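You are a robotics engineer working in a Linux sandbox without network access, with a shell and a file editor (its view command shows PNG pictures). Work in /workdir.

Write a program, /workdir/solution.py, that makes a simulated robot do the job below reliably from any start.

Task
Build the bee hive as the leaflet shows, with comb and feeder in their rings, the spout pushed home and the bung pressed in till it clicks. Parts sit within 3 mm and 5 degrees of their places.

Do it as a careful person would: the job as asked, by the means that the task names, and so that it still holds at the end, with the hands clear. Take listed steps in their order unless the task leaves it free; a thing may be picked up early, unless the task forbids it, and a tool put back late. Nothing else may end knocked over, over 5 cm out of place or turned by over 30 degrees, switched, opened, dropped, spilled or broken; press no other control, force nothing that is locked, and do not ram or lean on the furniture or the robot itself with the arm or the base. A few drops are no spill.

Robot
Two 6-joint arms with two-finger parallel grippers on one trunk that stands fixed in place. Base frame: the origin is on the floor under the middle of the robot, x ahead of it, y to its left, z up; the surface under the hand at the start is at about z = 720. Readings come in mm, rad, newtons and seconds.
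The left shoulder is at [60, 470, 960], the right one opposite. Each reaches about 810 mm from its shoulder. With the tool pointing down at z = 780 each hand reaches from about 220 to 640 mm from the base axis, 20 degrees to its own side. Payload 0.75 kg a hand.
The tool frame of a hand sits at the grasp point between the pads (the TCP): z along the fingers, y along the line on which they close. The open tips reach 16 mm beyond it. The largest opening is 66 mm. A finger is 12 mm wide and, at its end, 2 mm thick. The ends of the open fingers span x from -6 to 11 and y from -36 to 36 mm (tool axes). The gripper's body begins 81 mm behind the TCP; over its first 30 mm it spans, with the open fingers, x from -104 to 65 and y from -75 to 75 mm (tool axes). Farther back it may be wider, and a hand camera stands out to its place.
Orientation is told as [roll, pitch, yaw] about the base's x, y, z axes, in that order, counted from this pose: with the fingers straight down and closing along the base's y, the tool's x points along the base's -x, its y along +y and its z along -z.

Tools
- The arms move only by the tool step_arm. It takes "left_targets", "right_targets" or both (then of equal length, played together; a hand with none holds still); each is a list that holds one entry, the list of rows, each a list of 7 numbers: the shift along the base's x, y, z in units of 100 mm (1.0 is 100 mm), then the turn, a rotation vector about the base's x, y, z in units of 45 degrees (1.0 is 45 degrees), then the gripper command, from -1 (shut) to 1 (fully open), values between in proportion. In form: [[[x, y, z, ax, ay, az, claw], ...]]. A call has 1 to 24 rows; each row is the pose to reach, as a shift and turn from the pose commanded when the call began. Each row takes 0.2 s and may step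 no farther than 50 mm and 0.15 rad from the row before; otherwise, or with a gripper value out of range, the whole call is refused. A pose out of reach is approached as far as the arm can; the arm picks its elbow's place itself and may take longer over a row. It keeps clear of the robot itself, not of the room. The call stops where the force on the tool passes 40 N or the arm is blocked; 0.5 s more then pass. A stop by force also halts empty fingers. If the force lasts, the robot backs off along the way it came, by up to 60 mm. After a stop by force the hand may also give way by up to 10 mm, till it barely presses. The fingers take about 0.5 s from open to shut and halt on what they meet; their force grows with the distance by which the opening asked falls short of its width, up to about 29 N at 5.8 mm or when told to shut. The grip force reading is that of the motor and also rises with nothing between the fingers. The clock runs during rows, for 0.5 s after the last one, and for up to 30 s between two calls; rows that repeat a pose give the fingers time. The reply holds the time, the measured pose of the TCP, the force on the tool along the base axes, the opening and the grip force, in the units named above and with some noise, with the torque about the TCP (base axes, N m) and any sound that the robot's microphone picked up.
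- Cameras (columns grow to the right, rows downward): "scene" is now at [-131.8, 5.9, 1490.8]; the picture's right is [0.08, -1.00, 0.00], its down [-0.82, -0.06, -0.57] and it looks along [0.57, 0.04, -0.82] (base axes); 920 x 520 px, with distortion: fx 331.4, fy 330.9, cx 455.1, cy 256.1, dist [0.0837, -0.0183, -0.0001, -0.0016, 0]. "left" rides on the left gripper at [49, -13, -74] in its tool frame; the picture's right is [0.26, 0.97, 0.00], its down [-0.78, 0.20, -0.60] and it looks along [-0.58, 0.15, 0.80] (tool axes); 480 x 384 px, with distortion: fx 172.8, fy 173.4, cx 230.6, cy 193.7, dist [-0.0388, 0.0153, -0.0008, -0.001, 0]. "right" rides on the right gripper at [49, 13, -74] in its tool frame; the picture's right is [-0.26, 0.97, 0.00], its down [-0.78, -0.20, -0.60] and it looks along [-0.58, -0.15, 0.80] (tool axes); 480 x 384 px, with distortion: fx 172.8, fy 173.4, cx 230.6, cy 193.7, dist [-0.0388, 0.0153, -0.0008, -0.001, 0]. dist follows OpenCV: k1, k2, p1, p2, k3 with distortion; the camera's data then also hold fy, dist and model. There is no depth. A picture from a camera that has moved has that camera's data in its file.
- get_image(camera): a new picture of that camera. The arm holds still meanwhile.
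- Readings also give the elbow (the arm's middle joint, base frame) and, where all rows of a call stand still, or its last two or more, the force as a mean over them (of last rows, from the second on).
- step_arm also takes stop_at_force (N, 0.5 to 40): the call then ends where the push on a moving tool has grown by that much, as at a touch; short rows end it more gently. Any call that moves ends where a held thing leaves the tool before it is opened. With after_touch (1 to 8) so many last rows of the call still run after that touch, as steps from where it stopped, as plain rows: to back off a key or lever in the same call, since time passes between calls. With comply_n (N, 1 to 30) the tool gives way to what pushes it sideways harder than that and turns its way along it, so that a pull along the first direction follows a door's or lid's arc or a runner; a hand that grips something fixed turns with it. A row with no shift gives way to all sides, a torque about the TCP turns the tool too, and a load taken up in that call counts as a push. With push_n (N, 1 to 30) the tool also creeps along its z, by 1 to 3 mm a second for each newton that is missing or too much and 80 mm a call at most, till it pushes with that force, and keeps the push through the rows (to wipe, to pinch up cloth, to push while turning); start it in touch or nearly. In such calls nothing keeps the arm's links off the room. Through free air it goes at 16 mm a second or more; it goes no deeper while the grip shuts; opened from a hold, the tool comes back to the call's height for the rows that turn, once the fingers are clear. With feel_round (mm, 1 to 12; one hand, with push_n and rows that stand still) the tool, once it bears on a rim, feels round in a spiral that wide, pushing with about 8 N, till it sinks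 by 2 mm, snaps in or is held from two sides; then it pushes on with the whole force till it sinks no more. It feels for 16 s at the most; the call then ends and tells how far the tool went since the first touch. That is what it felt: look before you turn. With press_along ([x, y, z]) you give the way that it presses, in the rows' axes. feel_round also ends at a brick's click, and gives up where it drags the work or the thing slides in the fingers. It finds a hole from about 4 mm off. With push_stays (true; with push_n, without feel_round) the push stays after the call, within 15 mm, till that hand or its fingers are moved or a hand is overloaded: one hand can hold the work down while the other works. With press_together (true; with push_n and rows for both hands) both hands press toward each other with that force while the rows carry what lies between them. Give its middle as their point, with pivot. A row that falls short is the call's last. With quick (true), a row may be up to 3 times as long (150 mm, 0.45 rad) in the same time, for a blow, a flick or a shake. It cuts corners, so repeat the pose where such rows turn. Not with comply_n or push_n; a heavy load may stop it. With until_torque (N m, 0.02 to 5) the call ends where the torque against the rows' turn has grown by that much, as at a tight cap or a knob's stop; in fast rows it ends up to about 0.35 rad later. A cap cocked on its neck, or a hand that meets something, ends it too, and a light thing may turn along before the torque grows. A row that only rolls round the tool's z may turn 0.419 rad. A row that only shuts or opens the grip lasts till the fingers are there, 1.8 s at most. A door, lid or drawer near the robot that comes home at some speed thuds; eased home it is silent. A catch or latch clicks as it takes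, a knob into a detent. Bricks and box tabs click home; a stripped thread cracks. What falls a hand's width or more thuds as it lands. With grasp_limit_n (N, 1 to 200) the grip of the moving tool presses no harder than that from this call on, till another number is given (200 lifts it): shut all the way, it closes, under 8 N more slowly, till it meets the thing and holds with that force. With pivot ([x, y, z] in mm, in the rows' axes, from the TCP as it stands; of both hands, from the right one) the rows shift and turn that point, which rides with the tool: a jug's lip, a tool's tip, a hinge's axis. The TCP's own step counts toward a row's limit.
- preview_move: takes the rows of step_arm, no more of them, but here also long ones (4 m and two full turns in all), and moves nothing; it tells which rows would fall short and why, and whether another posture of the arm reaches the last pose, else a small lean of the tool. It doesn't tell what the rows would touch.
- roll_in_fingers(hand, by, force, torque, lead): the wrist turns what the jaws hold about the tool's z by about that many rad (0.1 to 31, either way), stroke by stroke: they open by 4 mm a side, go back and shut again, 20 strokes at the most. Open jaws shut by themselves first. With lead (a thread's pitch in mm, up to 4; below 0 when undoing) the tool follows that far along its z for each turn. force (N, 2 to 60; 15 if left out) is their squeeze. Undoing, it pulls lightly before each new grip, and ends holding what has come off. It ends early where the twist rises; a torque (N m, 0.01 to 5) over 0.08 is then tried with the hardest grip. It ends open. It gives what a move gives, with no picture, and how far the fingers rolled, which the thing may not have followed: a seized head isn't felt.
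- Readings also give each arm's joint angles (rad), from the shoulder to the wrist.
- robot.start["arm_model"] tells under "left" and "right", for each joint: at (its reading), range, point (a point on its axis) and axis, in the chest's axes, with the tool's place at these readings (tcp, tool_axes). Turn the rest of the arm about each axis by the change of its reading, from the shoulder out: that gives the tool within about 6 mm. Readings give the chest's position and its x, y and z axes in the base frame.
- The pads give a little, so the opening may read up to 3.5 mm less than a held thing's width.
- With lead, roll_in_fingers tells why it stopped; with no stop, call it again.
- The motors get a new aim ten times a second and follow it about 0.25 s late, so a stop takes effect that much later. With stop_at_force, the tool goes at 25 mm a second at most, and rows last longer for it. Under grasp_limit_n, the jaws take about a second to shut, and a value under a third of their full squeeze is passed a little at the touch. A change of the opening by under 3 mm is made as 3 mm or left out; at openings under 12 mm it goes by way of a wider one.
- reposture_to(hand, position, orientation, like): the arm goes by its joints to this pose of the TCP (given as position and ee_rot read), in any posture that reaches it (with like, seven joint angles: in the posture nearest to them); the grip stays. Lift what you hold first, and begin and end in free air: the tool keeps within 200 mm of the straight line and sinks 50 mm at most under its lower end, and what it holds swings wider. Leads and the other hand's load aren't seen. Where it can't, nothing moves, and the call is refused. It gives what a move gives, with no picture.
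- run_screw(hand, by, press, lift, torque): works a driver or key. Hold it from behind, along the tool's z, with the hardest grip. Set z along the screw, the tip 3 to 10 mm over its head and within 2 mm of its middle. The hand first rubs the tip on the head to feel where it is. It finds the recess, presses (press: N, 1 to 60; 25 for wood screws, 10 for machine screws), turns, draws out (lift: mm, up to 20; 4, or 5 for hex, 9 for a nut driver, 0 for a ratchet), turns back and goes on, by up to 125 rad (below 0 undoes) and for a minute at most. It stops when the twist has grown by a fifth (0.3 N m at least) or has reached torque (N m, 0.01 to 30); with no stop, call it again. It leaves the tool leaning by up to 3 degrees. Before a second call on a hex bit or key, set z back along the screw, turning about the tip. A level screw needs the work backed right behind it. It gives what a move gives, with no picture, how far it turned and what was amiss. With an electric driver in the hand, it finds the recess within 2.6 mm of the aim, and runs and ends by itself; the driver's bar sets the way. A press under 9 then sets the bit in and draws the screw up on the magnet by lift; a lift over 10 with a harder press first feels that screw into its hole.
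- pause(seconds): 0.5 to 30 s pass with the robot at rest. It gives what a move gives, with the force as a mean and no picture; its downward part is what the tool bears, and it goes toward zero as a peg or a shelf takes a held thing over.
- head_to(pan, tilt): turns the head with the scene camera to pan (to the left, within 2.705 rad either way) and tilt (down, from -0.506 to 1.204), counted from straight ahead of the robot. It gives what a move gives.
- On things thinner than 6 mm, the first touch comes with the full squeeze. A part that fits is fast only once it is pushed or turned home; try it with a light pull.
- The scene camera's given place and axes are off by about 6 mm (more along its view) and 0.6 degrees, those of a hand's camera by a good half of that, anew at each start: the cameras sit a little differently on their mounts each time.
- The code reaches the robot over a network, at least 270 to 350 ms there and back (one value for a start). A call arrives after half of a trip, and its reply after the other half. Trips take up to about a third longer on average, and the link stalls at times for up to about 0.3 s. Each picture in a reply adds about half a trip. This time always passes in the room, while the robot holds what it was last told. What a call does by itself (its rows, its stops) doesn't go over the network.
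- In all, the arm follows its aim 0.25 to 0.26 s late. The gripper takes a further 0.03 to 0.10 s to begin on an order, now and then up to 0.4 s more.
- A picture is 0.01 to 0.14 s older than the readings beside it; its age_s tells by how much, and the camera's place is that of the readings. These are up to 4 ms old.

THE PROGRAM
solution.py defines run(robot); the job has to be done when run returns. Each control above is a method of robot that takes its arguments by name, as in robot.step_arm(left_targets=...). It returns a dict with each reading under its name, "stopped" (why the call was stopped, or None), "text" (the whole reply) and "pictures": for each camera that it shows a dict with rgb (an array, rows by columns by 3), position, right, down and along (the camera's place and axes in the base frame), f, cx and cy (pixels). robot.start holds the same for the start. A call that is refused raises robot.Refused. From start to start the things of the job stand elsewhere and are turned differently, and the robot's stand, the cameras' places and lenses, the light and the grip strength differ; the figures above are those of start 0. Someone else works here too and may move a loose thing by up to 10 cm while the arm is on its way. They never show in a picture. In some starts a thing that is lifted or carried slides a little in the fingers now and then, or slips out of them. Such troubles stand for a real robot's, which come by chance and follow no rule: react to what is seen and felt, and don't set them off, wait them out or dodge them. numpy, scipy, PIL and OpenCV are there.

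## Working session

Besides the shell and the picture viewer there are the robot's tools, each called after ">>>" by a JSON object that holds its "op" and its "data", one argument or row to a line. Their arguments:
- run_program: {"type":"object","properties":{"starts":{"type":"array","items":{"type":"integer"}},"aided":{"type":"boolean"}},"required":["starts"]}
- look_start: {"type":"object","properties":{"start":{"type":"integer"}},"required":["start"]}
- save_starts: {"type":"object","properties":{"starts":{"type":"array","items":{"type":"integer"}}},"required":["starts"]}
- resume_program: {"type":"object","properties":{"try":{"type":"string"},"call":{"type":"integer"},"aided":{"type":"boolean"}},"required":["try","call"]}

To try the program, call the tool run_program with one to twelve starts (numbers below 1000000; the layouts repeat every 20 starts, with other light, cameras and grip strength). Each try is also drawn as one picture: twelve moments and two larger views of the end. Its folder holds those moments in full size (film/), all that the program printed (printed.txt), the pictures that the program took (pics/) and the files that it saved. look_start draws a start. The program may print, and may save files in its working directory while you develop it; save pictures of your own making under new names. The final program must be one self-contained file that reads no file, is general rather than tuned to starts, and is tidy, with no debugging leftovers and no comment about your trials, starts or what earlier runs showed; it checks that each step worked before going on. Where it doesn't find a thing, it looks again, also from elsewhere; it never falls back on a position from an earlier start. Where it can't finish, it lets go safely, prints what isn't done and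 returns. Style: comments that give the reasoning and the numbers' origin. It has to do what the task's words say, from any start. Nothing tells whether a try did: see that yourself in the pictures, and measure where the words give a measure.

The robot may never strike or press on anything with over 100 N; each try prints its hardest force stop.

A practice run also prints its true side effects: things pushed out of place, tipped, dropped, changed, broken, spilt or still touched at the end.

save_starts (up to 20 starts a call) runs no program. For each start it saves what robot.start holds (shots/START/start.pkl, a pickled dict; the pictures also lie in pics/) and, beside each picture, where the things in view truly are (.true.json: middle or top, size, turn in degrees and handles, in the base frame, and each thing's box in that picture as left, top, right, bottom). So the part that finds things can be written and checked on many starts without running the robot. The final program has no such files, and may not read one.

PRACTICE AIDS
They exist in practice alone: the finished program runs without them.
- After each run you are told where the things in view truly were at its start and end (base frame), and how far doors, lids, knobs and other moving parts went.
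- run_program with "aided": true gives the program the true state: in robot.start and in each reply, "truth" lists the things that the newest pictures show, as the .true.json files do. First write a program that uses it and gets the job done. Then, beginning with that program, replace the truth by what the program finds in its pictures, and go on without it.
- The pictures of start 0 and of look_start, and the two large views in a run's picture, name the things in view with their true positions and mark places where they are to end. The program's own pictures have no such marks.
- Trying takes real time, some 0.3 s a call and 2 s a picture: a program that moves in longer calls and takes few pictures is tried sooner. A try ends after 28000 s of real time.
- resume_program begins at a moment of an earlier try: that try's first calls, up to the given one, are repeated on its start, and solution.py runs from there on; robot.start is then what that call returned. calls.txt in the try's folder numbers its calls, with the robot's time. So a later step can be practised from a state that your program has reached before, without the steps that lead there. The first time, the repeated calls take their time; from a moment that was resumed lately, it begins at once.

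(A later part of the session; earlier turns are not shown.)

```bash
cd /workdir/dev; sed -i "s/job.press_bung=lambda side:job.slide(side,job.tool_at('bung',0))/job.start_bung=lambda side:job.slide(side,job.tool_at('bung',4))/" mock.py; bash mock.sh; python3 mk.py
```

```text
0 cpu 22 sim 537 calls 194 pics 102 fee:l0 flo:l10 com:l0 blu:l10 spo:l0 spo:l10 blu:l10 gre:l0 yel:r30 yel:r30 fee:l10 lid:r30 bun:r30 lid:l20
1 cpu 24 sim 543 calls 203 pics 105 bun:r0 flo:r20 com:l20 blu:l0 spo:l0 spo:l10 blu:r10 gre:l20 yel:r10 yel:r0 fee:r40 fee:l30 lid:r10 bun:r10 lid:r20
2 cpu 20 sim 483 calls 177 pics 99 flo:r10 com:l20 blu:l0 spo:l0 spo:l10 blu:r10 gre:l20 yel:r10 yel:r0 fee:r30 lid:r10 bun:r20 lid:r20
3 cpu 24 sim 517 calls 189 pics 102 bun:r0 flo:r20 com:l10 blu:l10 spo:l0 spo:l10 blu:r10 gre:l20 yel:r10 yel:r0 fee:r10 lid:r20 bun:r20 lid:r20
4 cpu 27 sim 522 calls 197 pics 105 fee:r0 bun:r0 flo:r0 com:l20 blu:l0 spo:l0 spo:l10 blu:r0 gre:l20 yel:r0 yel:r10 fee:r0 lid:r0 bun:r0 lid:r10
5 cpu 20 sim 495 calls 179 pics 99 flo:l10 com:l10 blu:l0 spo:l0 spo:l10 blu:l10 gre:l0 yel:r20 yel:r20 fee:r30 lid:r30 bun:r30 lid:l20
6 cpu 22 sim 517 calls 191 pics 102 bun:r0 flo:r20 com:l20 blu:l0 spo:l0 spo:l10 blu:r10 gre:l20 yel:r10 yel:r0 fee:r10 lid:r10 bun:r10 lid:r20
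7 cpu 21 sim 513 calls 185 pics 101 flo:r20 flo:r10 com:l20 blu:l20 spo:l0 spo:l10 blu:r10 gre:l20 yel:r10 yel:r0 fee:r10 lid:r10 bun:r20 lid:r20
8 cpu 24 sim 539 calls 202 pics 105 bun:r0 flo:r10 com:l30 blu:l30 spo:l0 spo:l10 blu:r0 gre:l30 yel:r0 yel:r0 fee:r40 fee:r0 lid:r0 bun:r0 lid:r10
9 cpu 21 sim 539 calls 199 pics 104 fee:r0 flo:l40 flo:r10 com:l20 blu:l0 spo:l0 spo:l10 blu:l10 gre:l20 yel:r0 yel:r10 fee:r20 lid:r20 bun:r20 lid:r20
10 cpu 23 sim 536 calls 198 pics 104 fee:r0 flo:r20 flo:r10 com:l20 blu:l0 spo:l0 spo:l10 blu:r10 gre:l0 yel:r10 yel:r10 fee:r10 lid:r10 bun:r20 lid:r20
11 cpu 19 sim 505 calls 188 pics 102 fee:r0 flo:r30 com:l20 blu:l20 spo:l0 spo:l10 blu:r10 gre:l20 yel:r10 yel:r0 fee:r10 lid:r10 bun:r30 lid:r20
12 cpu 19 sim 516 calls 190 pics 102 fee:r0 flo:r30 com:l40 blu:l30 spo:l0 spo:l10 blu:r0 gre:l30 yel:r0 yel:r0 fee:r0 lid:r0 bun:r10 lid:r10
13 cpu 23 sim 514 calls 189 pics 102 bun:r0 flo:r0 com:l40 blu:l40 spo:l0 spo:l20 blu:r0 gre:l40 yel:r0 yel:r10 fee:r0 lid:r0 bun:r0 lid:r0
14 cpu 20 sim 555 calls 202 pics 105 fee:l0 bun:r30 flo:l30 com:l10 blu:l0 spo:l0 spo:l10 blu:l10 gre:l20 yel:r30 yel:r30 fee:l20 lid:r30 bun:r40 lid:l30
15 cpu 23 sim 507 calls 187 pics 102 bun:r0 flo:r10 com:l20 blu:l0 spo:l0 spo:l10 blu:r10 gre:l20 yel:r10 yel:r10 fee:r10 lid:r10 bun:r20 lid:r20
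16 cpu 22 sim 527 calls 186 pics 100 flo:l20 com:l0 blu:l0 spo:l0 spo:l10 blu:l10 gre:l0 yel:r30 yel:r30 fee:r30 lid:r50 bun:l30 lid:l10
17 cpu 23 sim 508 calls 187 pics 102 bun:r0 flo:r10 com:l30 blu:l30 spo:l0 spo:l10 blu:r0 gre:l30 yel:r0 yel:r10 fee:r30 lid:r0 bun:r0 lid:r10
18 cpu 21 sim 515 calls 185 pics 99 flo:r0 com:l40 blu:l40 spo:l0 spo:l20 blu:r0 gre:r20 yel:r0 yel:r0 fee:r10 lid:r0 bun:r20 lid:r0
19 cpu 24 sim 569 calls 213 pics 107 fee:r0 bun:r30 flo:r30 flo:r10 com:l20 blu:l0 spo:l0 spo:l10 blu:r10 gre:l20 yel:r10 yel:r10 fee:r10 lid:r10 bun:r20 lid:r20
```

>>> {"op": "run_program", "data": {
  "starts": [22,23,24,25,26,27,28,29,30,31,32,34],
  "aided": true
}}

```text
start 22: the program ran to its end; ended at 695 s after 310 calls; force stops 0; side effects: none; picture: runs/024_start22/film.png
truly, at the start (base frame, mm): hive floor middle [477.0, -47.0, 738.0], turned -110.0 degrees; wax comb middle [585.0, 308.0, 744.0], turned 74.0 degrees; blue brood frame middle [397.0, 325.0, 763.0], turned 44.0 degrees; entrance spout middle [402.0, 201.0, 739.0], turned -97.0 degrees; green riser frame middle [562.0, 177.0, 756.0], turned -97.0 degrees; yellow honey frame middle [553.0, -234.0, 753.0], turned -85.0 degrees; yellow honey frame middle [386.0, -499.0, 752.0], turned 6.0 degrees; orange feeder middle [612.0, -112.0, 734.0], turned -74.0 degrees; hive lid middle [566.0, -393.0, 744.0], turned -85.0 degrees; cork bung middle [393.0, -237.0, 742.0], turned -70.0 degrees; honey board middle [485.0, -320.0, 735.0], turned -85.0 degrees; brood board middle [497.0, 265.0, 735.0], turned -97.0 degrees
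truly, at the end (base frame, mm): hive floor middle [406.0, -8.0, 738.0], turned -145.0 degrees; blue brood frame middle [415.0, -21.0, 781.0], turned -145.0 degrees; entrance spout middle [375.0, 35.0, 768.0], turned -145.0 degrees; green riser frame middle [415.0, -20.0, 834.0], turned -145.0 degrees; yellow honey frame middle [415.0, -20.0, 876.0], turned 35.0 degrees; yellow honey frame middle [415.0, -20.0, 916.0], turned -145.0 degrees; hive lid middle [415.0, -19.0, 947.0], turned 35.0 degrees; cork bung middle [415.0, -19.0, 949.0], turned -109.0 degrees; corn mill crank middle [510.0, -729.0, 905.0], turned to -0.0 degrees (shut 0.0, open 360.0); honey board middle [485.0, -320.0, 735.0], turned -85.0 degrees
truly, parts that move: corn mill crank turns from 0 (shut) to 360 (open) degrees: -0 at the start, -0 to -0 on the way, -0 at the end
The hive is built.
real 791 s, cpu 66 s, calls 310 | [309]   miss bung [ 0.1  0.  -0.8] 0.43

start 23: the program ran to its end; ended at 491 s after 204 calls; force stops 0; side effects: hive brood is still touched; picture: runs/024_start23/film.png
truly, at the start (base frame, mm): hive floor middle [496.0, -38.0, 738.0], turned -20.0 degrees; wax comb middle [564.0, 322.0, 744.0], turned -179.0 degrees; blue brood frame middle [440.0, 357.0, 763.0], turned -118.0 degrees; entrance spout middle [399.0, 191.0, 739.0], turned -90.0 degrees; green riser frame middle [561.0, 186.0, 756.0], turned -90.0 degrees; yellow honey frame middle [566.0, -228.0, 753.0], turned -90.0 degrees; yellow honey frame middle [410.0, -327.0, 753.0], turned -96.0 degrees; orange feeder middle [499.0, -491.0, 734.0], turned -118.0 degrees; hive lid middle [565.0, -388.0, 744.0], turned -90.0 degrees; cork bung middle [375.0, -82.0, 734.0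], turned 140.0 degrees; brood board middle [486.0, 266.0, 735.0], turned -90.0 degrees; honey board middle [491.0, -307.0, 735.0], turned -90.0 degrees
truly, at the end (base frame, mm): hive floor middle [405.0, -4.0, 738.0], turned -143.0 degrees; blue brood frame middle [269.0, -413.0, 1075.0], turned 179.0 degrees; entrance spout middle [399.0, 191.0, 739.0], turned -90.0 degrees; green riser frame middle [561.0, 186.0, 756.0], turned -90.0 degrees; yellow honey frame middle [566.0, -228.0, 753.0], turned -90.0 degrees; yellow honey frame middle [410.0, -327.0, 753.0], turned -96.0 degrees; orange feeder middle [499.0, -491.0, 734.0], turned -118.0 degrees; hive lid middle [565.0, -388.0, 744.0], turned -90.0 degrees; cork bung middle [368.0, -191.0, 742.0], turned 140.0 degrees; honey board middle [491.0, -307.0, 735.0], turned -90.0 degrees; brood board middle [486.0, 266.0, 735.0], turned -90.0 degrees; corn mill crank middle [510.0, -729.0, 905.0], turned to -0.0 degrees (shut 0.0, open 360.0)
truly, parts that move: corn mill crank turns from 0 (shut) to 360 (open) degrees: -0 at the start, -0 to -0 on the way, -0 at the end
Setback: the right arm stopped in row 14 (right hand): the held thing left the tool; the commanded pose is now the measured one
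Setback: the left arm stopped in row 6 (left hand): the held thing left the tool; the commanded pose is now the measured one
Setback: the blue frame is not seated
Setback: the hive is not where it was
Setback: the right arm does not reach so far
Setback: the right arm does not reach so far
Setback: the right arm does not reach so far
Setback: the right arm does not reach so far
Setback: the right arm does not reach so far
Setback: no clear way for the left arm
Not done: the blue frame, the spout, the green frame, the first yellow frame, the second yellow frame, the feeder, the lid, the bung
real 502 s, cpu 51 s, calls 204 | [203] SETBACK no clear way for the left arm

start 24: the program ran to its end; ended at 622 s after 270 calls; force stops 0; side effects: none; picture: runs/024_start24/film.png
truly, at the start (base frame, mm): hive floor middle [413.0, -52.0, 738.0], turned 79.0 degrees; wax comb middle [574.0, 292.0, 744.0], turned -175.0 degrees; blue brood frame middle [395.0, 329.0, 763.0], turned 23.0 degrees; entrance spout middle [357.0, 177.0, 739.0], turned -95.0 degrees; green riser frame middle [477.0, 137.0, 756.0], turned -94.0 degrees; yellow honey frame middle [514.0, -255.0, 753.0], turned -173.0 degrees; yellow honey frame middle [356.0, -454.0, 753.0], turned -90.0 degrees; orange feeder middle [370.0, -172.0, 734.0], turned -176.0 degrees; hive lid middle [514.0, -455.0, 744.0], turned -90.0 degrees; cork bung middle [279.0, -101.0, 734.0], turned 81.0 degrees; honey board middle [440.0, -375.0, 735.0], turned -90.0 degrees; brood board middle [451.0, 244.0, 735.0], turned -95.0 degrees
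truly, at the end (base frame, mm): hive floor middle [363.0, -55.0, 738.0], turned -145.0 degrees; wax comb middle [370.0, -66.0, 762.0], turned 103.0 degrees; blue brood frame middle [371.0, -67.0, 781.0], turned -144.0 degrees; entrance spout middle [331.0, -12.0, 768.0], turned -145.0 degrees; green riser frame middle [346.0, -50.0, 839.0], turned -112.0 degrees; yellow honey frame middle [514.0, -255.0, 753.0], turned -173.0 degrees; yellow honey frame middle [356.0, -454.0, 753.0], turned -90.0 degrees; orange feeder middle [370.0, -260.0, 742.0], turned -176.0 degrees; hive lid middle [514.0, -455.0, 744.0], turned -90.0 degrees; cork bung middle [368.0, -335.0, 742.0], turned 38.0 degrees; corn mill crank middle [460.0, -779.0, 905.0], turned to -0.0 degrees (shut 0.0, open 360.0); honey board middle [440.0, -375.0, 735.0], turned -90.0 degrees
truly, parts that move: corn mill crank turns from 0 (shut) to 360 (open) degrees: -0 at the start, -0 to -0 on the way, -0 at the end
Setback: the green frame is not to be seen in its place
Setback: the green frame is nowhere to be seen
Setback: the green frame is nowhere to be seen
Setback: the green frame is nowhere to be seen
Setback: the green frame is nowhere to be seen
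Setback: the green frame is nowhere to be seen
Not done: the green frame, the first yellow frame, the second yellow frame, the feeder, the lid, the bung
real 650 s, cpu 86 s, calls 270 | [269] SETBACK the green frame is nowhere to be seen

start 25: the program ran to its end; ended at 905 s after 411 calls; force stops 0; side effects: none; picture: runs/024_start25/film.png
truly, at the start (base frame, mm): hive floor middle [498.0, 43.0, 738.0], turned 75.0 degrees; wax comb middle [595.0, 417.0, 744.0], turned -156.0 degrees; blue brood frame middle [400.0, 468.0, 762.0], turned -135.0 degrees; entrance spout middle [401.0, 228.0, 739.0], turned -87.0 degrees; green riser frame middle [538.0, 265.0, 756.0], turned 149.0 degrees; yellow honey frame middle [527.0, -134.0, 753.0], turned 161.0 degrees; yellow honey frame middle [375.0, -378.0, 753.0], turned 118.0 degrees; orange feeder middle [352.0, -78.0, 742.0], turned 75.0 degrees; hive lid middle [563.0, -319.0, 744.0], turned 75.0 degrees; cork bung middle [342.0, -177.0, 742.0], turned 104.0 degrees; brood board middle [484.0, 308.0, 735.0], turned -87.0 degrees; honey board middle [493.0, -222.0, 735.0], turned -90.0 degrees
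truly, at the end (base frame, mm): hive floor middle [392.0, 61.0, 738.0], turned -151.0 degrees; blue brood frame middle [399.0, 48.0, 781.0], turned -151.0 degrees; entrance spout middle [366.0, 108.0, 768.0], turned -151.0 degrees; green riser frame middle [400.0, 48.0, 834.0], turned -152.0 degrees; yellow honey frame middle [400.0, 48.0, 876.0], turned -152.0 degrees; yellow honey frame middle [400.0, 47.0, 916.0], turned 28.0 degrees; hive lid middle [400.0, 47.0, 947.0], turned 28.0 degrees; cork bung middle [400.0, 48.0, 950.0], turned 17.0 degrees; corn mill crank middle [510.0, -629.0, 905.0], turned to -0.0 degrees (shut 0.0, open 360.0); brood board middle [484.0, 311.0, 735.0], turned -87.0 degrees
truly, parts that move: corn mill crank turns from 0 (shut) to 360 (open) degrees: -0 at the start, -0 to -0 on the way, -0 at the end
Setback: the right arm stopped in row 11 (right hand): the held thing left the tool; the commanded pose is now the measured one
The hive is built.
real 1154 s, cpu 77 s, calls 411 | [410]   miss bung [-0.1 -0.  -0.3] 0.38

start 26: the program ran to its end; ended at 896 s after 402 calls; force stops 0; side effects: none; picture: runs/024_start26/film.png
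truly, at the start (base frame, mm): hive floor middle [534.0, -64.0, 738.0], turned -77.0 degrees; wax comb middle [597.0, 294.0, 744.0], turned 86.0 degrees; blue brood frame middle [360.0, 377.0, 762.0], turned 7.0 degrees; entrance spout middle [410.0, 174.0, 739.0], turned -89.0 degrees; green riser frame middle [572.0, 172.0, 756.0], turned -89.0 degrees; yellow honey frame middle [559.0, -261.0, 753.0], turned -94.0 degrees; yellow honey frame middle [389.0, -394.0, 753.0], turned 80.0 degrees; orange feeder middle [346.0, -280.0, 742.0], turned -75.0 degrees; hive lid middle [549.0, -421.0, 744.0], turned -94.0 degrees; cork bung middle [386.0, -98.0, 734.0], turned -8.0 degrees; honey board middle [479.0, -336.0, 735.0], turned -94.0 degrees; brood board middle [496.0, 251.0, 735.0], turned -89.0 degrees
truly, at the end (base frame, mm): hive floor middle [398.0, -29.0, 738.0], turned -146.0 degrees; blue brood frame middle [406.0, -41.0, 781.0], turned -146.0 degrees; entrance spout middle [368.0, 16.0, 768.0], turned -147.0 degrees; green riser frame middle [406.0, -41.0, 834.0], turned -146.0 degrees; yellow honey frame middle [406.0, -41.0, 916.0], turned 34.0 degrees; yellow honey frame middle [405.0, -41.0, 876.0], turned 34.0 degrees; hive lid middle [406.0, -40.0, 947.0], turned 34.0 degrees; cork bung middle [406.0, -40.0, 949.0], turned 52.0 degrees; corn mill crank middle [510.0, -729.0, 905.0], turned to -0.0 degrees (shut 0.0, open 360.0); honey board middle [479.0, -336.0, 735.0], turned -94.0 degrees
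truly, parts that move: corn mill crank turns from 0 (shut) to 360 (open) degrees: -0 at the start, -0 to -0 on the way, -0 at the end
Setback: the lid is not where it was
The hive is built.
real 1019 s, cpu 87 s, calls 402 | [401]   miss bung [ 0.2  0.2 -1. ] 0.56

start 27: the program ran to its end; ended at 1577 s after 709 calls; force stops 0; side effects: none; picture: runs/024_start27/film.png
truly, at the start (base frame, mm): hive floor middle [507.0, -41.0, 738.0], turned 29.0 degrees; wax comb middle [603.0, 289.0, 744.0], turned 19.0 degrees; blue brood frame middle [395.0, 275.0, 763.0], turned -60.0 degrees; entrance spout middle [414.0, 150.0, 739.0], turned -87.0 degrees; green riser frame middle [576.0, 154.0, 756.0], turned -87.0 degrees; yellow honey frame middle [570.0, -235.0, 753.0], turned -90.0 degrees; yellow honey frame middle [412.0, -395.0, 753.0], turned -90.0 degrees; orange feeder middle [345.0, -194.0, 742.0], turned 92.0 degrees; hive lid middle [570.0, -395.0, 744.0], turned -90.0 degrees; cork bung middle [310.0, -392.0, 734.0], turned -150.0 degrees; honey board middle [495.0, -315.0, 735.0], turned -90.0 degrees; brood board middle [497.0, 230.0, 735.0], turned -87.0 degrees
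truly, at the end (base frame, mm): hive floor middle [407.0, -21.0, 738.0], turned -147.0 degrees; blue brood frame middle [415.0, -34.0, 781.0], turned -146.0 degrees; entrance spout middle [377.0, 23.0, 768.0], turned -146.0 degrees; green riser frame middle [415.0, -34.0, 834.0], turned -146.0 degrees; yellow honey frame middle [415.0, -34.0, 876.0], turned 34.0 degrees; yellow honey frame middle [416.0, -34.0, 916.0], turned 34.0 degrees; hive lid middle [416.0, -35.0, 947.0], turned 34.0 degrees; cork bung middle [416.0, -35.0, 949.0], turned 115.0 degrees; corn mill crank middle [510.0, -729.0, 905.0], turned to -0.0 degrees (shut 0.0, open 360.0)
truly, parts that move: corn mill crank turns from 0 (shut) to 360 (open) degrees: -0 at the start, -0 to -0 on the way, -0 at the end
Setback: the right arm stopped in row 8 (right hand): the held thing left the tool; the commanded pose is now the measured one
Setback: the left arm is held back
Setback: the second yellow frame is not where it was
Setback: the right arm is held back
Setback: the right arm is held back
Setback: the right arm is held back
Setback: the right arm stopped in row 8 (right hand): the held thing left the tool; the commanded pose is now the measured one
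Setback: the feeder does not go into its place
The hive is built.
real 1912 s, cpu 129 s, calls 709 | [708]   miss bung [ 0.1  0.1 -0.7] 0.29

start 28: the program ran to its end; ended at 380 s after 157 calls; force stops 0; side effects: hive comb is still touched; picture: runs/024_start28/film.png
truly, at the start (base frame, mm): hive floor middle [511.0, -92.0, 738.0], turned 154.0 degrees; wax comb middle [570.0, 260.0, 744.0], turned -120.0 degrees; blue brood frame middle [396.0, 310.0, 763.0], turned 171.0 degrees; entrance spout middle [390.0, 149.0, 739.0], turned -99.0 degrees; green riser frame middle [553.0, 141.0, 756.0], turned 161.0 degrees; yellow honey frame middle [571.0, -332.0, 753.0], turned -88.0 degrees; yellow honey frame middle [420.0, -498.0, 753.0], turned -88.0 degrees; orange feeder middle [678.0, -165.0, 734.0], turned 82.0 degrees; hive lid middle [586.0, -553.0, 744.0], turned 3.0 degrees; cork bung middle [329.0, -109.0, 734.0], turned -179.0 degrees; brood board middle [488.0, 211.0, 735.0], turned -99.0 degrees; honey board middle [499.0, -415.0, 735.0], turned -88.0 degrees
truly, at the end (base frame, mm): hive floor middle [419.0, -86.0, 738.0], turned -142.0 degrees; wax comb middle [281.0, -475.0, 1067.0], turned -120.0 degrees; blue brood frame middle [396.0, 310.0, 763.0], turned 171.0 degrees; entrance spout middle [390.0, 149.0, 739.0], turned -99.0 degrees; green riser frame middle [553.0, 141.0, 756.0], turned 161.0 degrees; yellow honey frame middle [571.0, -332.0, 753.0], turned -88.0 degrees; yellow honey frame middle [420.0, -498.0, 753.0], turned -88.0 degrees; orange feeder middle [678.0, -165.0, 734.0], turned 82.0 degrees; hive lid middle [586.0, -553.0, 744.0], turned 3.0 degrees; cork bung middle [435.0,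 -360.0, 742.0], turned 141.0 degrees; corn mill crank middle [510.0, -779.0, 905.0], turned to -0.0 degrees (shut 0.0, open 360.0); honey board middle [499.0, -415.0, 735.0], turned -88.0 degrees
truly, parts that move: corn mill crank turns from 0 (shut) to 360 (open) degrees: -0 at the start, -0 to -0 on the way, -0 at the end
Setback: the comb is not seated
Setback: the comb does not go into its place
Setback: the right arm does not reach so far
Setback: the right arm does not reach so far
Setback: the right arm does not reach so far
Setback: the right arm does not reach so far
Setback: the right arm does not reach so far
Not done: the comb, the blue frame, the spout, the green frame, the first yellow frame, the second yellow frame, the feeder, the lid, the bung
real 434 s, cpu 45 s, calls 157 | [155] SETBACK the right arm does not reach so far

start 29: the program ran to its end; ended at 781 s after 349 calls; force stops 0; side effects: none; picture: runs/024_start29/film.png
truly, at the start (base frame, mm): hive floor middle [552.0, -5.0, 738.0], turned -58.0 degrees; wax comb middle [597.0, 346.0, 744.0], turned -91.0 degrees; blue brood frame middle [425.0, 335.0, 763.0], turned -69.0 degrees; entrance spout middle [433.0, 192.0, 739.0], turned -91.0 degrees; green riser frame middle [595.0, 186.0, 756.0], turned -91.0 degrees; yellow honey frame middle [581.0, -223.0, 753.0], turned -93.0 degrees; yellow honey frame middle [381.0, -393.0, 753.0], turned -159.0 degrees; orange feeder middle [347.0, -87.0, 734.0], turned 172.0 degrees; hive lid middle [563.0, -396.0, 744.0], turned 84.0 degrees; cork bung middle [491.0, -156.0, 742.0], turned 168.0 degrees; honey board middle [502.0, -299.0, 735.0], turned -93.0 degrees; brood board middle [521.0, 267.0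, 735.0], turned -91.0 degrees; corn mill crank middle [510.0, -729.0, 905.0], turned to -0.0 degrees (shut 0.0, open 360.0)
truly, at the end (base frame, mm): hive floor middle [416.0, -10.0, 738.0], turned -141.0 degrees; blue brood frame middle [426.0, -22.0, 781.0], turned -141.0 degrees; entrance spout middle [383.0, 31.0, 768.0], turned -141.0 degrees; green riser frame middle [426.0, -23.0, 834.0], turned -141.0 degrees; yellow honey frame middle [426.0, -24.0, 916.0], turned -141.0 degrees; yellow honey frame middle [426.0, -23.0, 876.0], turned 39.0 degrees; hive lid middle [426.0, -24.0, 947.0], turned -141.0 degrees; cork bung middle [426.0, -24.0, 949.0], turned 70.0 degrees; corn mill crank middle [510.0, -729.0, 905.0], turned to -0.0 degrees (shut 0.0, open 360.0)
truly, parts that move: corn mill crank turns from 0 (shut) to 360 (open) degrees: -0 at the start, -0 to -0 on the way, -0 at the end
The hive is built.
real 863 s, cpu 71 s, calls 349 | [348]   miss bung [-0.1  0.3 -0.7] 0.61

start 30: the program ran to its end; ended at 753 s after 340 calls; force stops 0; side effects: none; picture: runs/024_start30/film.png
truly, at the start (base frame, mm): hive floor middle [489.0, -2.0, 738.0], turned 86.0 degrees; wax comb middle [579.0, 328.0, 744.0], turned 156.0 degrees; blue brood frame middle [411.0, 319.0, 763.0], turned 11.0 degrees; entrance spout middle [400.0, 193.0, 739.0], turned -90.0 degrees; green riser frame middle [523.0, 153.0, 756.0], turned -180.0 degrees; yellow honey frame middle [565.0, -234.0, 753.0], turned -88.0 degrees; yellow honey frame middle [379.0, -440.0, 753.0], turned 86.0 degrees; orange feeder middle [326.0, -67.0, 734.0], turned -73.0 degrees; hive lid middle [570.0, -394.0, 744.0], turned -88.0 degrees; cork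 bung middle [382.0, -187.0, 742.0], turned 116.0 degrees; honey board middle [492.0, -316.0, 735.0], turned -88.0 degrees; brood board middle [487.0, 269.0, 735.0], turned -90.0 degrees
truly, at the end (base frame, mm): hive floor middle [399.0, -7.0, 738.0], turned -146.0 degrees; blue brood frame middle [407.0, -20.0, 781.0], turned -146.0 degrees; entrance spout middle [369.0, 37.0, 768.0], turned -146.0 degrees; green riser frame middle [407.0, -20.0, 834.0], turned -146.0 degrees; yellow honey frame middle [408.0, -20.0, 876.0], turned 34.0 degrees; yellow honey frame middle [407.0, -20.0, 916.0], turned -146.0 degrees; hive lid middle [406.0, -19.0, 947.0], turned 34.0 degrees; cork bung middle [406.0, -19.0, 949.0], turned 75.0 degrees; corn mill crank middle [510.0, -729.0, 905.0], turned to -0.0 degrees (shut 0.0, open 360.0); honey board middle [492.0, -316.0, 735.0], turned -88.0 degrees
truly, parts that move: corn mill crank turns from 0 (shut) to 360 (open) degrees: -0 at the start, -0 to -0 on the way, -0 at the end
The hive is built.
real 841 s, cpu 75 s, calls 340 | [339]   miss bung [ 0.2  0.  -0.7] 0.29

start 31: the program ran to its end; ended at 816 s after 381 calls; force stops 0; side effects: none; picture: runs/024_start31/film.png
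truly, at the start (base frame, mm): hive floor middle [549.0, -8.0, 738.0], turned 87.0 degrees; wax comb middle [592.0, 303.0, 744.0], turned 57.0 degrees; blue brood frame middle [536.0, 427.0, 761.0], turned -85.0 degrees; entrance spout middle [422.0, 162.0, 739.0], turned -85.0 degrees; green riser frame middle [584.0, 171.0, 756.0], turned -85.0 degrees; yellow honey frame middle [506.0, -248.0, 753.0], turned 179.0 degrees; yellow honey frame middle [413.0, -403.0, 753.0], turned -88.0 degrees; orange feeder middle [417.0, -86.0, 734.0], turned 120.0 degrees; hive lid middle [572.0, -489.0, 742.0], turned -10.0 degrees; cork bung middle [636.0, -129.0, 734.0], turned 94.0 degrees; brood board middle [502.0, 244.0, 735.0], turned -85.0 degrees; honey board middle [494.0, -320.0, 735.0], turned -88.0 degrees
truly, at the end (base frame, mm): hive floor middle [410.0, -19.0, 738.0], turned -146.0 degrees; blue brood frame middle [419.0, -31.0, 781.0], turned -147.0 degrees; entrance spout middle [381.0, 26.0, 768.0], turned -146.0 degrees; green riser frame middle [419.0, -31.0, 834.0], turned -147.0 degrees; yellow honey frame middle [419.0, -31.0, 876.0], turned -147.0 degrees; yellow honey frame middle [420.0, -31.0, 916.0], turned 34.0 degrees; hive lid middle [420.0, -31.0, 947.0], turned 33.0 degrees; cork bung middle [420.0, -31.0, 949.0], turned 91.0 degrees; corn mill crank middle [510.0, -729.0, 905.0], turned to -0.0 degrees (shut 0.0, open 360.0); honey board middle [494.0, -320.0, 735.0], turned -88.0 degrees
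truly, parts that move: corn mill crank turns from 0 (shut) to 360 (open) degrees: -0 at the start, -0 to -0 on the way, -0 at the end
Setback: the green frame is not seated
The hive is built.
real 905 s, cpu 74 s, calls 381 | [380]   miss bung [-0.   0.2 -0.7] 0.54

start 32: the program ran to its end; ended at 438 s after 182 calls; force stops 1, the hardest at 48 N; side effects: corn mill crank was changed; picture: runs/024_start32/film.png
truly, at the start (base frame, mm): hive floor middle [553.0, -52.0, 738.0], turned -80.0 degrees; wax comb middle [628.0, 258.0, 744.0], turned 99.0 degrees; blue brood frame middle [412.0, 363.0, 762.0], turned 93.0 degrees; entrance spout middle [425.0, 120.0, 739.0], turned -91.0 degrees; green riser frame middle [587.0, 113.0, 756.0], turned -91.0 degrees; yellow honey frame middle [402.0, -293.0, 753.0], turned 161.0 degrees; yellow honey frame middle [398.0, -559.0, 753.0], turned 87.0 degrees; orange feeder middle [366.0, -121.0, 734.0], turned 28.0 degrees; hive lid middle [563.0, -482.0, 744.0], turned -90.0 degrees; cork bung middle [565.0, -191.0, 734.0], turned -162.0 degrees; honey board middle [487.0, -403.0, 735.0], turned -90.0 degrees; brood board middle [513.0, 194.0, 735.0], turned -91.0 degrees; corn mill crank middle [510.0, -779.0, 905.0], turned to -0.0 degrees (shut 0.0, open 360.0)
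truly, at the end (base frame, mm): hive floor middle [429.0, -81.0, 738.0], turned -138.0 degrees; wax comb middle [438.0, -93.0, 762.0], turned 17.0 degrees; blue brood frame middle [412.0, 363.0, 762.0], turned 93.0 degrees; entrance spout middle [425.0, 120.0, 739.0], turned -91.0 degrees; green riser frame middle [587.0, 113.0, 756.0], turned -91.0 degrees; yellow honey frame middle [402.0, -293.0, 753.0], turned 161.0 degrees; yellow honey frame middle [398.0, -559.0, 753.0], turned 87.0 degrees; orange feeder middle [548.0, -287.0, 742.0], turned -12.0 degrees; hive lid middle [563.0, -482.0, 744.0], turned -90.0 degrees; cork bung middle [565.0, -191.0, 734.0], turned -162.0 degrees; honey board middle [487.0, -403.0, 735.0], turned -90.0 degrees; corn mill crank middle [525.0, -779.0, 906.0], turned to 9.0 degrees (shut 0.0, open 360.0)
truly, parts that move: corn mill crank turns from 0 (shut) to 360 (open) degrees: -0 at the start, -0 to 14.3 on the way, 9 at the end
Setback: the comb is not to be seen in its place
Setback: the comb is nowhere to be seen
Setback: the right arm is held back
Setback: the comb is nowhere to be seen
Setback: the right arm stopped in row 10 (right hand): the force on the tool passed its limit at 48 N (the readings are from after the stop); the commanded pose is now the measured one
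Setback: the comb is nowhere to be seen
Not done: the comb, the blue frame, the spout, the green frame, the first yellow frame, the second yellow frame, the feeder, the lid, the bung
real 464 s, cpu 67 s, calls 182 | [181] SETBACK the comb is nowhere to be seen

start 34: the program ran to its end; ended at 442 s after 187 calls; force stops 0; side effects: none; picture: runs/024_start34/film.png
truly, at the start (base frame, mm): hive floor middle [511.0, 12.0, 738.0], turned 142.0 degrees; wax comb middle [615.0, 411.0, 744.0], turned -91.0 degrees; blue brood frame middle [491.0, 430.0, 763.0], turned 74.0 degrees; entrance spout middle [450.0, 258.0, 739.0], turned -91.0 degrees; green riser frame middle [605.0, 221.0, 756.0], turned 85.0 degrees; yellow honey frame middle [492.0, -217.0, 753.0], turned -36.0 degrees; yellow honey frame middle [431.0, -408.0, 753.0], turned -139.0 degrees; orange feeder middle [373.0, 30.0, 734.0], turned 90.0 degrees; hive lid middle [625.0, -425.0, 743.0], turned 11.0 degrees; cork bung middle [374.0, 86.0, 734.0], turned 54.0 degrees; honey board middle [545.0, -265.0, 735.0], turned -90.0 degrees; brood board middle [538.0, 332.0, 735.0], turned -91.0 degrees
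truly, at the end (base frame, mm): hive floor middle [449.0, 41.0, 738.0], turned -145.0 degrees; wax comb middle [459.0, 29.0, 762.0], turned -130.0 degrees; blue brood frame middle [458.0, 28.0, 781.0], turned -145.0 degrees; entrance spout middle [432.0, 258.0, 739.0], turned -91.0 degrees; green riser frame middle [605.0, 221.0, 756.0], turned 85.0 degrees; yellow honey frame middle [492.0, -217.0, 753.0], turned -36.0 degrees; yellow honey frame middle [431.0, -408.0, 753.0], turned -139.0 degrees; orange feeder middle [406.0, 328.0, 742.0], turned 139.0 degrees; hive lid middle [625.0, -425.0, 743.0], turned 11.0 degrees; cork bung middle [407.0, 221.0, 742.0], turned 55.0 degrees; corn mill crank middle [560.0, -679.0, 905.0], turned to -0.0 degrees (shut 0.0, open 360.0)
truly, parts that move: corn mill crank turns from 0 (shut) to 360 (open) degrees: -0 at the start, -0 to -0 on the way, -0 at the end
Setback: no way to grasp the spout
Setback: no way to grasp the spout
Setback: no way to grasp the spout
Setback: no way to grasp the spout
Setback: no way to grasp the spout
Setback: no way to grasp the spout
Not done: the spout, the green frame, the first yellow frame, the second yellow frame, the feeder, the lid, the bung
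real 502 s, cpu 69 s, calls 187 | [186] SETBACK no way to grasp the spout
```

```bash
cd /workdir/dev; ./n.sh 024_start23 0 9999 | awk '/step 3/,0' | cut -c1-130 | head -90
```

```text
[79] === step 3 ('comb',) t=209 cpu=33
[81]   miss comb [156.4 340.2 -17.9] 0.01
[81] plan comb left G [ 1. -1. 22.] z [ 0.16 -0.06 -0.98] goal [411. -17. 746.]
[86] grip left (0, 200) 47.40 32.90
[90] STOPPED stopped in row 6 (left hand): the held thing left the tool; the commanded pose is now the measured one
[90] SETBACK the left arm stopped in row 6 (left hand): the held thing left the tool; the commanded pose is now the measured one
[91]   to_go comb [124.8 302.5  65.5]
[92] grip left (14.0,) 13.90 0.10
[96]   search scene comb [(0.36, [571.0, 323.0]), (0.36, [570.0, 323.0])]
[96]   search scene spout [(0.33, [404.0, 193.0]), (0.32, [404.0, 192.0])]
[96] === step 3 ('comb',) t=249 cpu=38
[98]   miss comb [158.2 338.5 -17.7] 0.04
[98] plan comb left G [ 1. -1. 22.] z [ 0.16 -0.06 -0.98] goal [410. -17. 746.]
[104]   settle left False [0.3 0.  2.1]
[106] grip left (0, 200) 46.80 32.80
[115]   to_go comb [4.5 2.  5.5]
[116]   to_go comb [ 3.6 -0.9  3.1]
[117]   to_go comb [3.9 2.3 2.9]
[118]   to_go comb [1.  0.3 3.3]
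[124]   to_go comb [5.7 1.  9.4]
[125]   to_go comb [0.2 0.5 0.7]
[127]   to_go comb [1.4 0.8 0.5]
[128] grip left (60,) 59.50 0.10
[131]   miss comb [1.4 0.3 0.4] 0.22
[134]   search scene spout [(0.33, [404.0, 193.0]), (0.32, [404.0, 192.0])]
[134] === step 4 ('blue frame',) t=332 cpu=44
[136]   miss blue frame [-247.4 -284.3  -17.4] 25.71
[136] plan blue frame left G [ -4. -54.  49.] z [ 0.17 -0.   -0.98] goal [415. -18. 746.]
[142]   settle left False [ 0.4 -0.8  3. ]
[146]   settle left False [ 0.4  0.5 -0. ]
[147] grip left (0, 200) 17.40 32.80
[156]   to_go blue frame [-4.2  2.3 12.1]
[157]   to_go blue frame [-1.7  0.5  9.4]
[158]   to_go blue frame [-3.8  2.5 17.4]
[159]   to_go blue frame [-3.8  3.  17.8]
[165]   to_go blue frame [-1.4  1.3 10.7]
[166]   to_go blue frame [-3.4 -0.8  7.3]
[168]   track right floor FAIL met 0.33 sc 0.08 sh 0.34 chi -1
[168]   to_go blue frame [-5.1  1.1  4.2]
[169] grip left (30.0,) 30.40 0.10
[175]   miss blue frame [-4.5 -0.2  0.9] 0.23
[175] SETBACK the blue frame is not seated
[177]   search scene blue frame [(0.06, [491.0, -111.0]), (0.0, [437.0, -11.0])]
[177]   search scene spout [(0.33, [404.0, 194.0]), (0.32, [404.0, 192.0])]
[177] === step 4 ('blue frame',) t=430 cpu=50
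[179]   miss blue frame [-4.4  0.5  0.8] 0.31
[179] plan blue frame right G [-2. 54. 50.] z [-0.17  0.   -0.98] goal [415. -18. 746.]
[186]   settle right False [0.5 0.8 1.9]
[189] grip right (0, 200) 17.40 33.00
[193]   track left floor FAIL met 0.24 sc 0.05 sh 0.36 chi -1
[193] SETBACK the hive is not where it was
[195] SETBACK the right arm does not reach so far
[197] SETBACK the right arm does not reach so far
[199] SETBACK the right arm does not reach so far
[201] SETBACK the right arm does not reach so far
[203] SETBACK the right arm does not reach so far
[203] SETBACK no clear way for the left arm
```

```bash
cd /workdir/dev; ./n.sh 024_start28 0 9999 | awk '/step 3/,0' | cut -c1-130 | head -70; echo; ./n.sh 024_start32 0 9999 | awk '/step 3/,0' | cut -c1-130 | head -50
```

```text
[61] === step 3 ('comb',) t=160 cpu=28
[61]   miss comb [151.5 362.6 -17.5] 0.09
[61] plan comb left G [-0.  1. 22.] z [ 0.09 -0.49 -0.87] goal [ 418. -100.  746.]
[68] grip left (0, 200) 46.80 28.30
[77]   to_go comb [1.2 1.2 0.6]
[79]   to_go comb [1.4 0.1 1.5]
[80] grip left (60,) 59.80 0.10
[83]   miss comb [0.9 1.5 1.1] 5.49
[83] SETBACK the comb is not seated
[86]   search scene spout [(0.35, [392.0, 150.0]), (0.33, [393.0, 150.0])]
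[86] === step 3 ('comb',) t=212 cpu=33
[88]   miss comb [-0.1  1.8  5.5] 11.57
[88] plan comb right G [ 3.  0. 22.] z [ 0.  0. -1.] goal [ 418. -101.  746.]
[94] grip right (0, 200) 46.80 28.20
[99]   track left comb FAIL met 0.22 sc 0.19 sh 0.65 chi -1
[99]   track left comb FAIL met 0.34 sc 0.24 sh 0.83 chi -1
[99]   track left comb FAIL met 0.24 sc 0.27 sh 0.87 chi -1
[100]   track right comb FAIL met 0.27 sc 0.37 sh 0.94 chi -1
[102]   track left floor FAIL met 0.39 sc 0.29 sh 0.75 chi 72 r [-4.9  1.6 -0.4] [ 0.2 -0.3  2.3]
[102]   track left comb FAIL met 0.20 sc 0.10 sh 0.65 chi -1
[102]   track left comb FAIL met 0.35 sc 0.25 sh 0.79 chi -1
[102]   track left comb FAIL met 0.28 sc 0.32 sh 0.93 chi -1
[103]   to_go comb [0.7 1.5 9.7]
[104]   to_go comb [1.8 1.3 9.7]
[105]   to_go comb [4.4 1.1 9.5]
[106]   track left comb FAIL met 0.22 sc 0.20 sh 0.57 chi -1
[106]   track left comb FAIL met 0.24 sc 0.22 sh 0.65 chi -1
[106]   track left comb FAIL met 0.25 sc 0.27 sh 0.83 chi -1
[106]   to_go comb [3.4 3.  9.5]
[108]   track right floor FAIL met 0.20 sc 0.09 sh 0.53 chi -1
[109]   track left comb FAIL met 0.16 sc 0.15 sh 0.64 chi -1
[112]   to_go comb [1.6 0.2 7.4]
[113]   to_go comb [ 7.1 -0.5  6.7]
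[114]   to_go comb [4.8 1.2 5.2]
[115]   to_go comb [5.5 1.4 4. ]
[117]   track right floor FAIL met 0.24 sc 0.19 sh 0.53 chi -1
[121]   to_go comb [2.  1.  6.2]
[122]   to_go comb [3.8 0.3 6.1]
[123]   to_go comb [ 5.5 -2.4  5.9]
[124]   to_go comb [ 4.5 -2.2  4.6]
[126]   track right floor FAIL met 0.26 sc 0.20 sh 0.47 chi -1
[130]   to_go comb [2.4 0.4 5.9]
[131]   to_go comb [ 4.  -0.5  5.7]
[132]   to_go comb [5.1 1.6 5.7]
[133]   to_go comb [4.5 1.7 5.3]
[135]   track right floor FAIL met 0.26 sc 0.11 sh 0.45 chi -1
[139]   to_go comb [2.9 0.4 6.1]
[140]   to_go comb [ 4.9 -1.8  5.4]
[141]   to_go comb [4.6 0.3 5. ]
[142]   to_go comb [3.  0.2 4. ]
[144]   track right floor FAIL met 0.20 sc 0.14 sh 0.47 chi -1
[145] SETBACK the comb does not go into its place
[147] SETBACK the right arm does not reach so far
[149] SETBACK the right arm does not reach so far
[151] SETBACK the right arm does not reach so far
[153] SETBACK the right arm does not reach so far
[155] SETBACK the right arm does not reach so far

[79] === step 3 ('comb',) t=191 cpu=31
[79]   miss comb [207.1 363.3 -17.9] 0.04
[79] plan comb left G [-3. -1. 22.] z [ 0.6   0.22 -0.77] goal [ 417. -105.  746.]
[85]   settle left False [ 0.3 -1.4 -1.6]
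[88] grip left (0, 200) 46.80 33.10
[98]   to_go comb [ 1.1 -0.1 -0. ]
[100]   to_go comb [0.2 0.5 0.1]
[101] grip left (60,) 49.80 0.00
[103]   track left floor FAIL met 0.14 sc 0.07 sh 0.37 chi -1
[103]   track left comb FAIL met 0.18 sc 0.21 sh 0.99 chi -1
[104]   track right floor FAIL met 0.22 sc 0.22 sh 0.81 chi -1
[104]   track right comb FAIL met 0.37 sc 0.35 sh 0.96 chi 63 r [-5.5 -1.2  9.4] [ 4.4 -8.1 -2.8]
[104] SETBACK the comb is not to be seen in its place
[107]   search scene floor [(0.19, [338.0, -63.0]), (0.19, [335.0, -70.0])]
[107]   search scene comb [(0.18, [560.0, -737.0]), (0.17, [644.0, -726.0])]
[107]   search scene spout [(0.34, [425.0, 121.0]), (0.34, [423.0, 121.0])]
[107] === step 3 ('comb',) t=251 cpu=38
[109]   track right comb FAIL met 0.32 sc 0.58 sh 1.00 chi -1
[109]   search right comb [(0.13, [501.0, -95.0]), (0.11, [471.0, -50.0])]
[112]   track left comb FAIL met 0.27 sc 0.56 sh 1.00 chi -1
[112]   search left comb [(0.09, [544.0, -135.0]), (0.08, [561.0, -146.0])]
[114]   search scene comb [(0.19, [558.0, -733.0]), (0.19, [564.0, -737.0])]
[116]   search left comb [(0.16, [619.0, 371.0]), (0.16, [618.0, 371.0])]
[118]   search left comb [(0.16, [673.0, -371.0]), (0.15, [673.0, -376.0])]
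[121]   search right comb [(0.22, [526.0, -691.0]), (0.22, [525.0, -691.0])]
[123]   track right comb FAIL met 0.15 sc 0.17 sh 1.00 chi -1
[123]   search right comb [(0.19, [471.0, -691.0]), (0.18, [472.0, -691.0])]
[126]   search right comb [(0.16, [574.0, -578.0]), (0.15, [668.0, -539.0])]
[126] SETBACK the comb is nowhere to be seen
[128]   search scene floor [(0.64, [433.0, -92.0]), (0.64, [432.0, -92.0])]
[128]   search scene comb [(0.2, [564.0, -734.0]), (0.17, [644.0, -726.0])]
[128]   search scene spout [(0.33, [425.0, 121.0]), (0.33, [423.0, 121.0])]
[128]   search scene bung [(0.42, [557.0, -191.0]), (0.41, [557.0, -189.0])]
[128] === step 3 ('comb',) t=310 cpu=49
[129]   search scene comb [(0.19, [564.0, -737.0]), (0.17, [640.0, -727.0])]
[131]   search left comb [(0.17, [616.0, 368.0]), (0.16, [614.0, 367.0])]
[133]   search left comb [(0.16, [691.0, 148.0]), (0.16, [675.0, -377.0])]
[136]   search right comb [(0.21, [519.0, -691.0]), (0.21, [518.0, -689.0])]
[137] SETBACK the right arm is held back
[139]   search scene comb [(0.18, [644.0, -726.0]), (0.18, [684.0, 139.0])]
[139]   search scene spout [(0.34, [425.0, 121.0]), (0.33, [423.0, 121.0])]
[139]   search scene bung [(0.42, [557.0, -191.0]), (0.41, [557.0, -189.0])]
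[139] === step 3 ('comb',) t=337 cpu=53
[141]   track right comb FAIL met 0.16 sc 0.28 sh 1.00 chi -1
[141]   search right comb [(0.24, [476.0, -691.0]), (0.23, [477.0, -691.0])]
[141]   track right comb FAIL met 0.16 sc 0.24 sh 1.00 chi -1
[141]   track right comb FAIL met 0.17 sc 0.21 sh 1.00 chi -1
[141]   track right comb FAIL met 0.17 sc 0.25 sh 1.00 chi -1
[143]   search scene comb [(0.17, [644.0, -726.0]), (0.16, [348.0, -727.0])]
[145]   search left comb [(0.15, [618.0, 369.0]), (0.15, [619.0, 369.0])]
```

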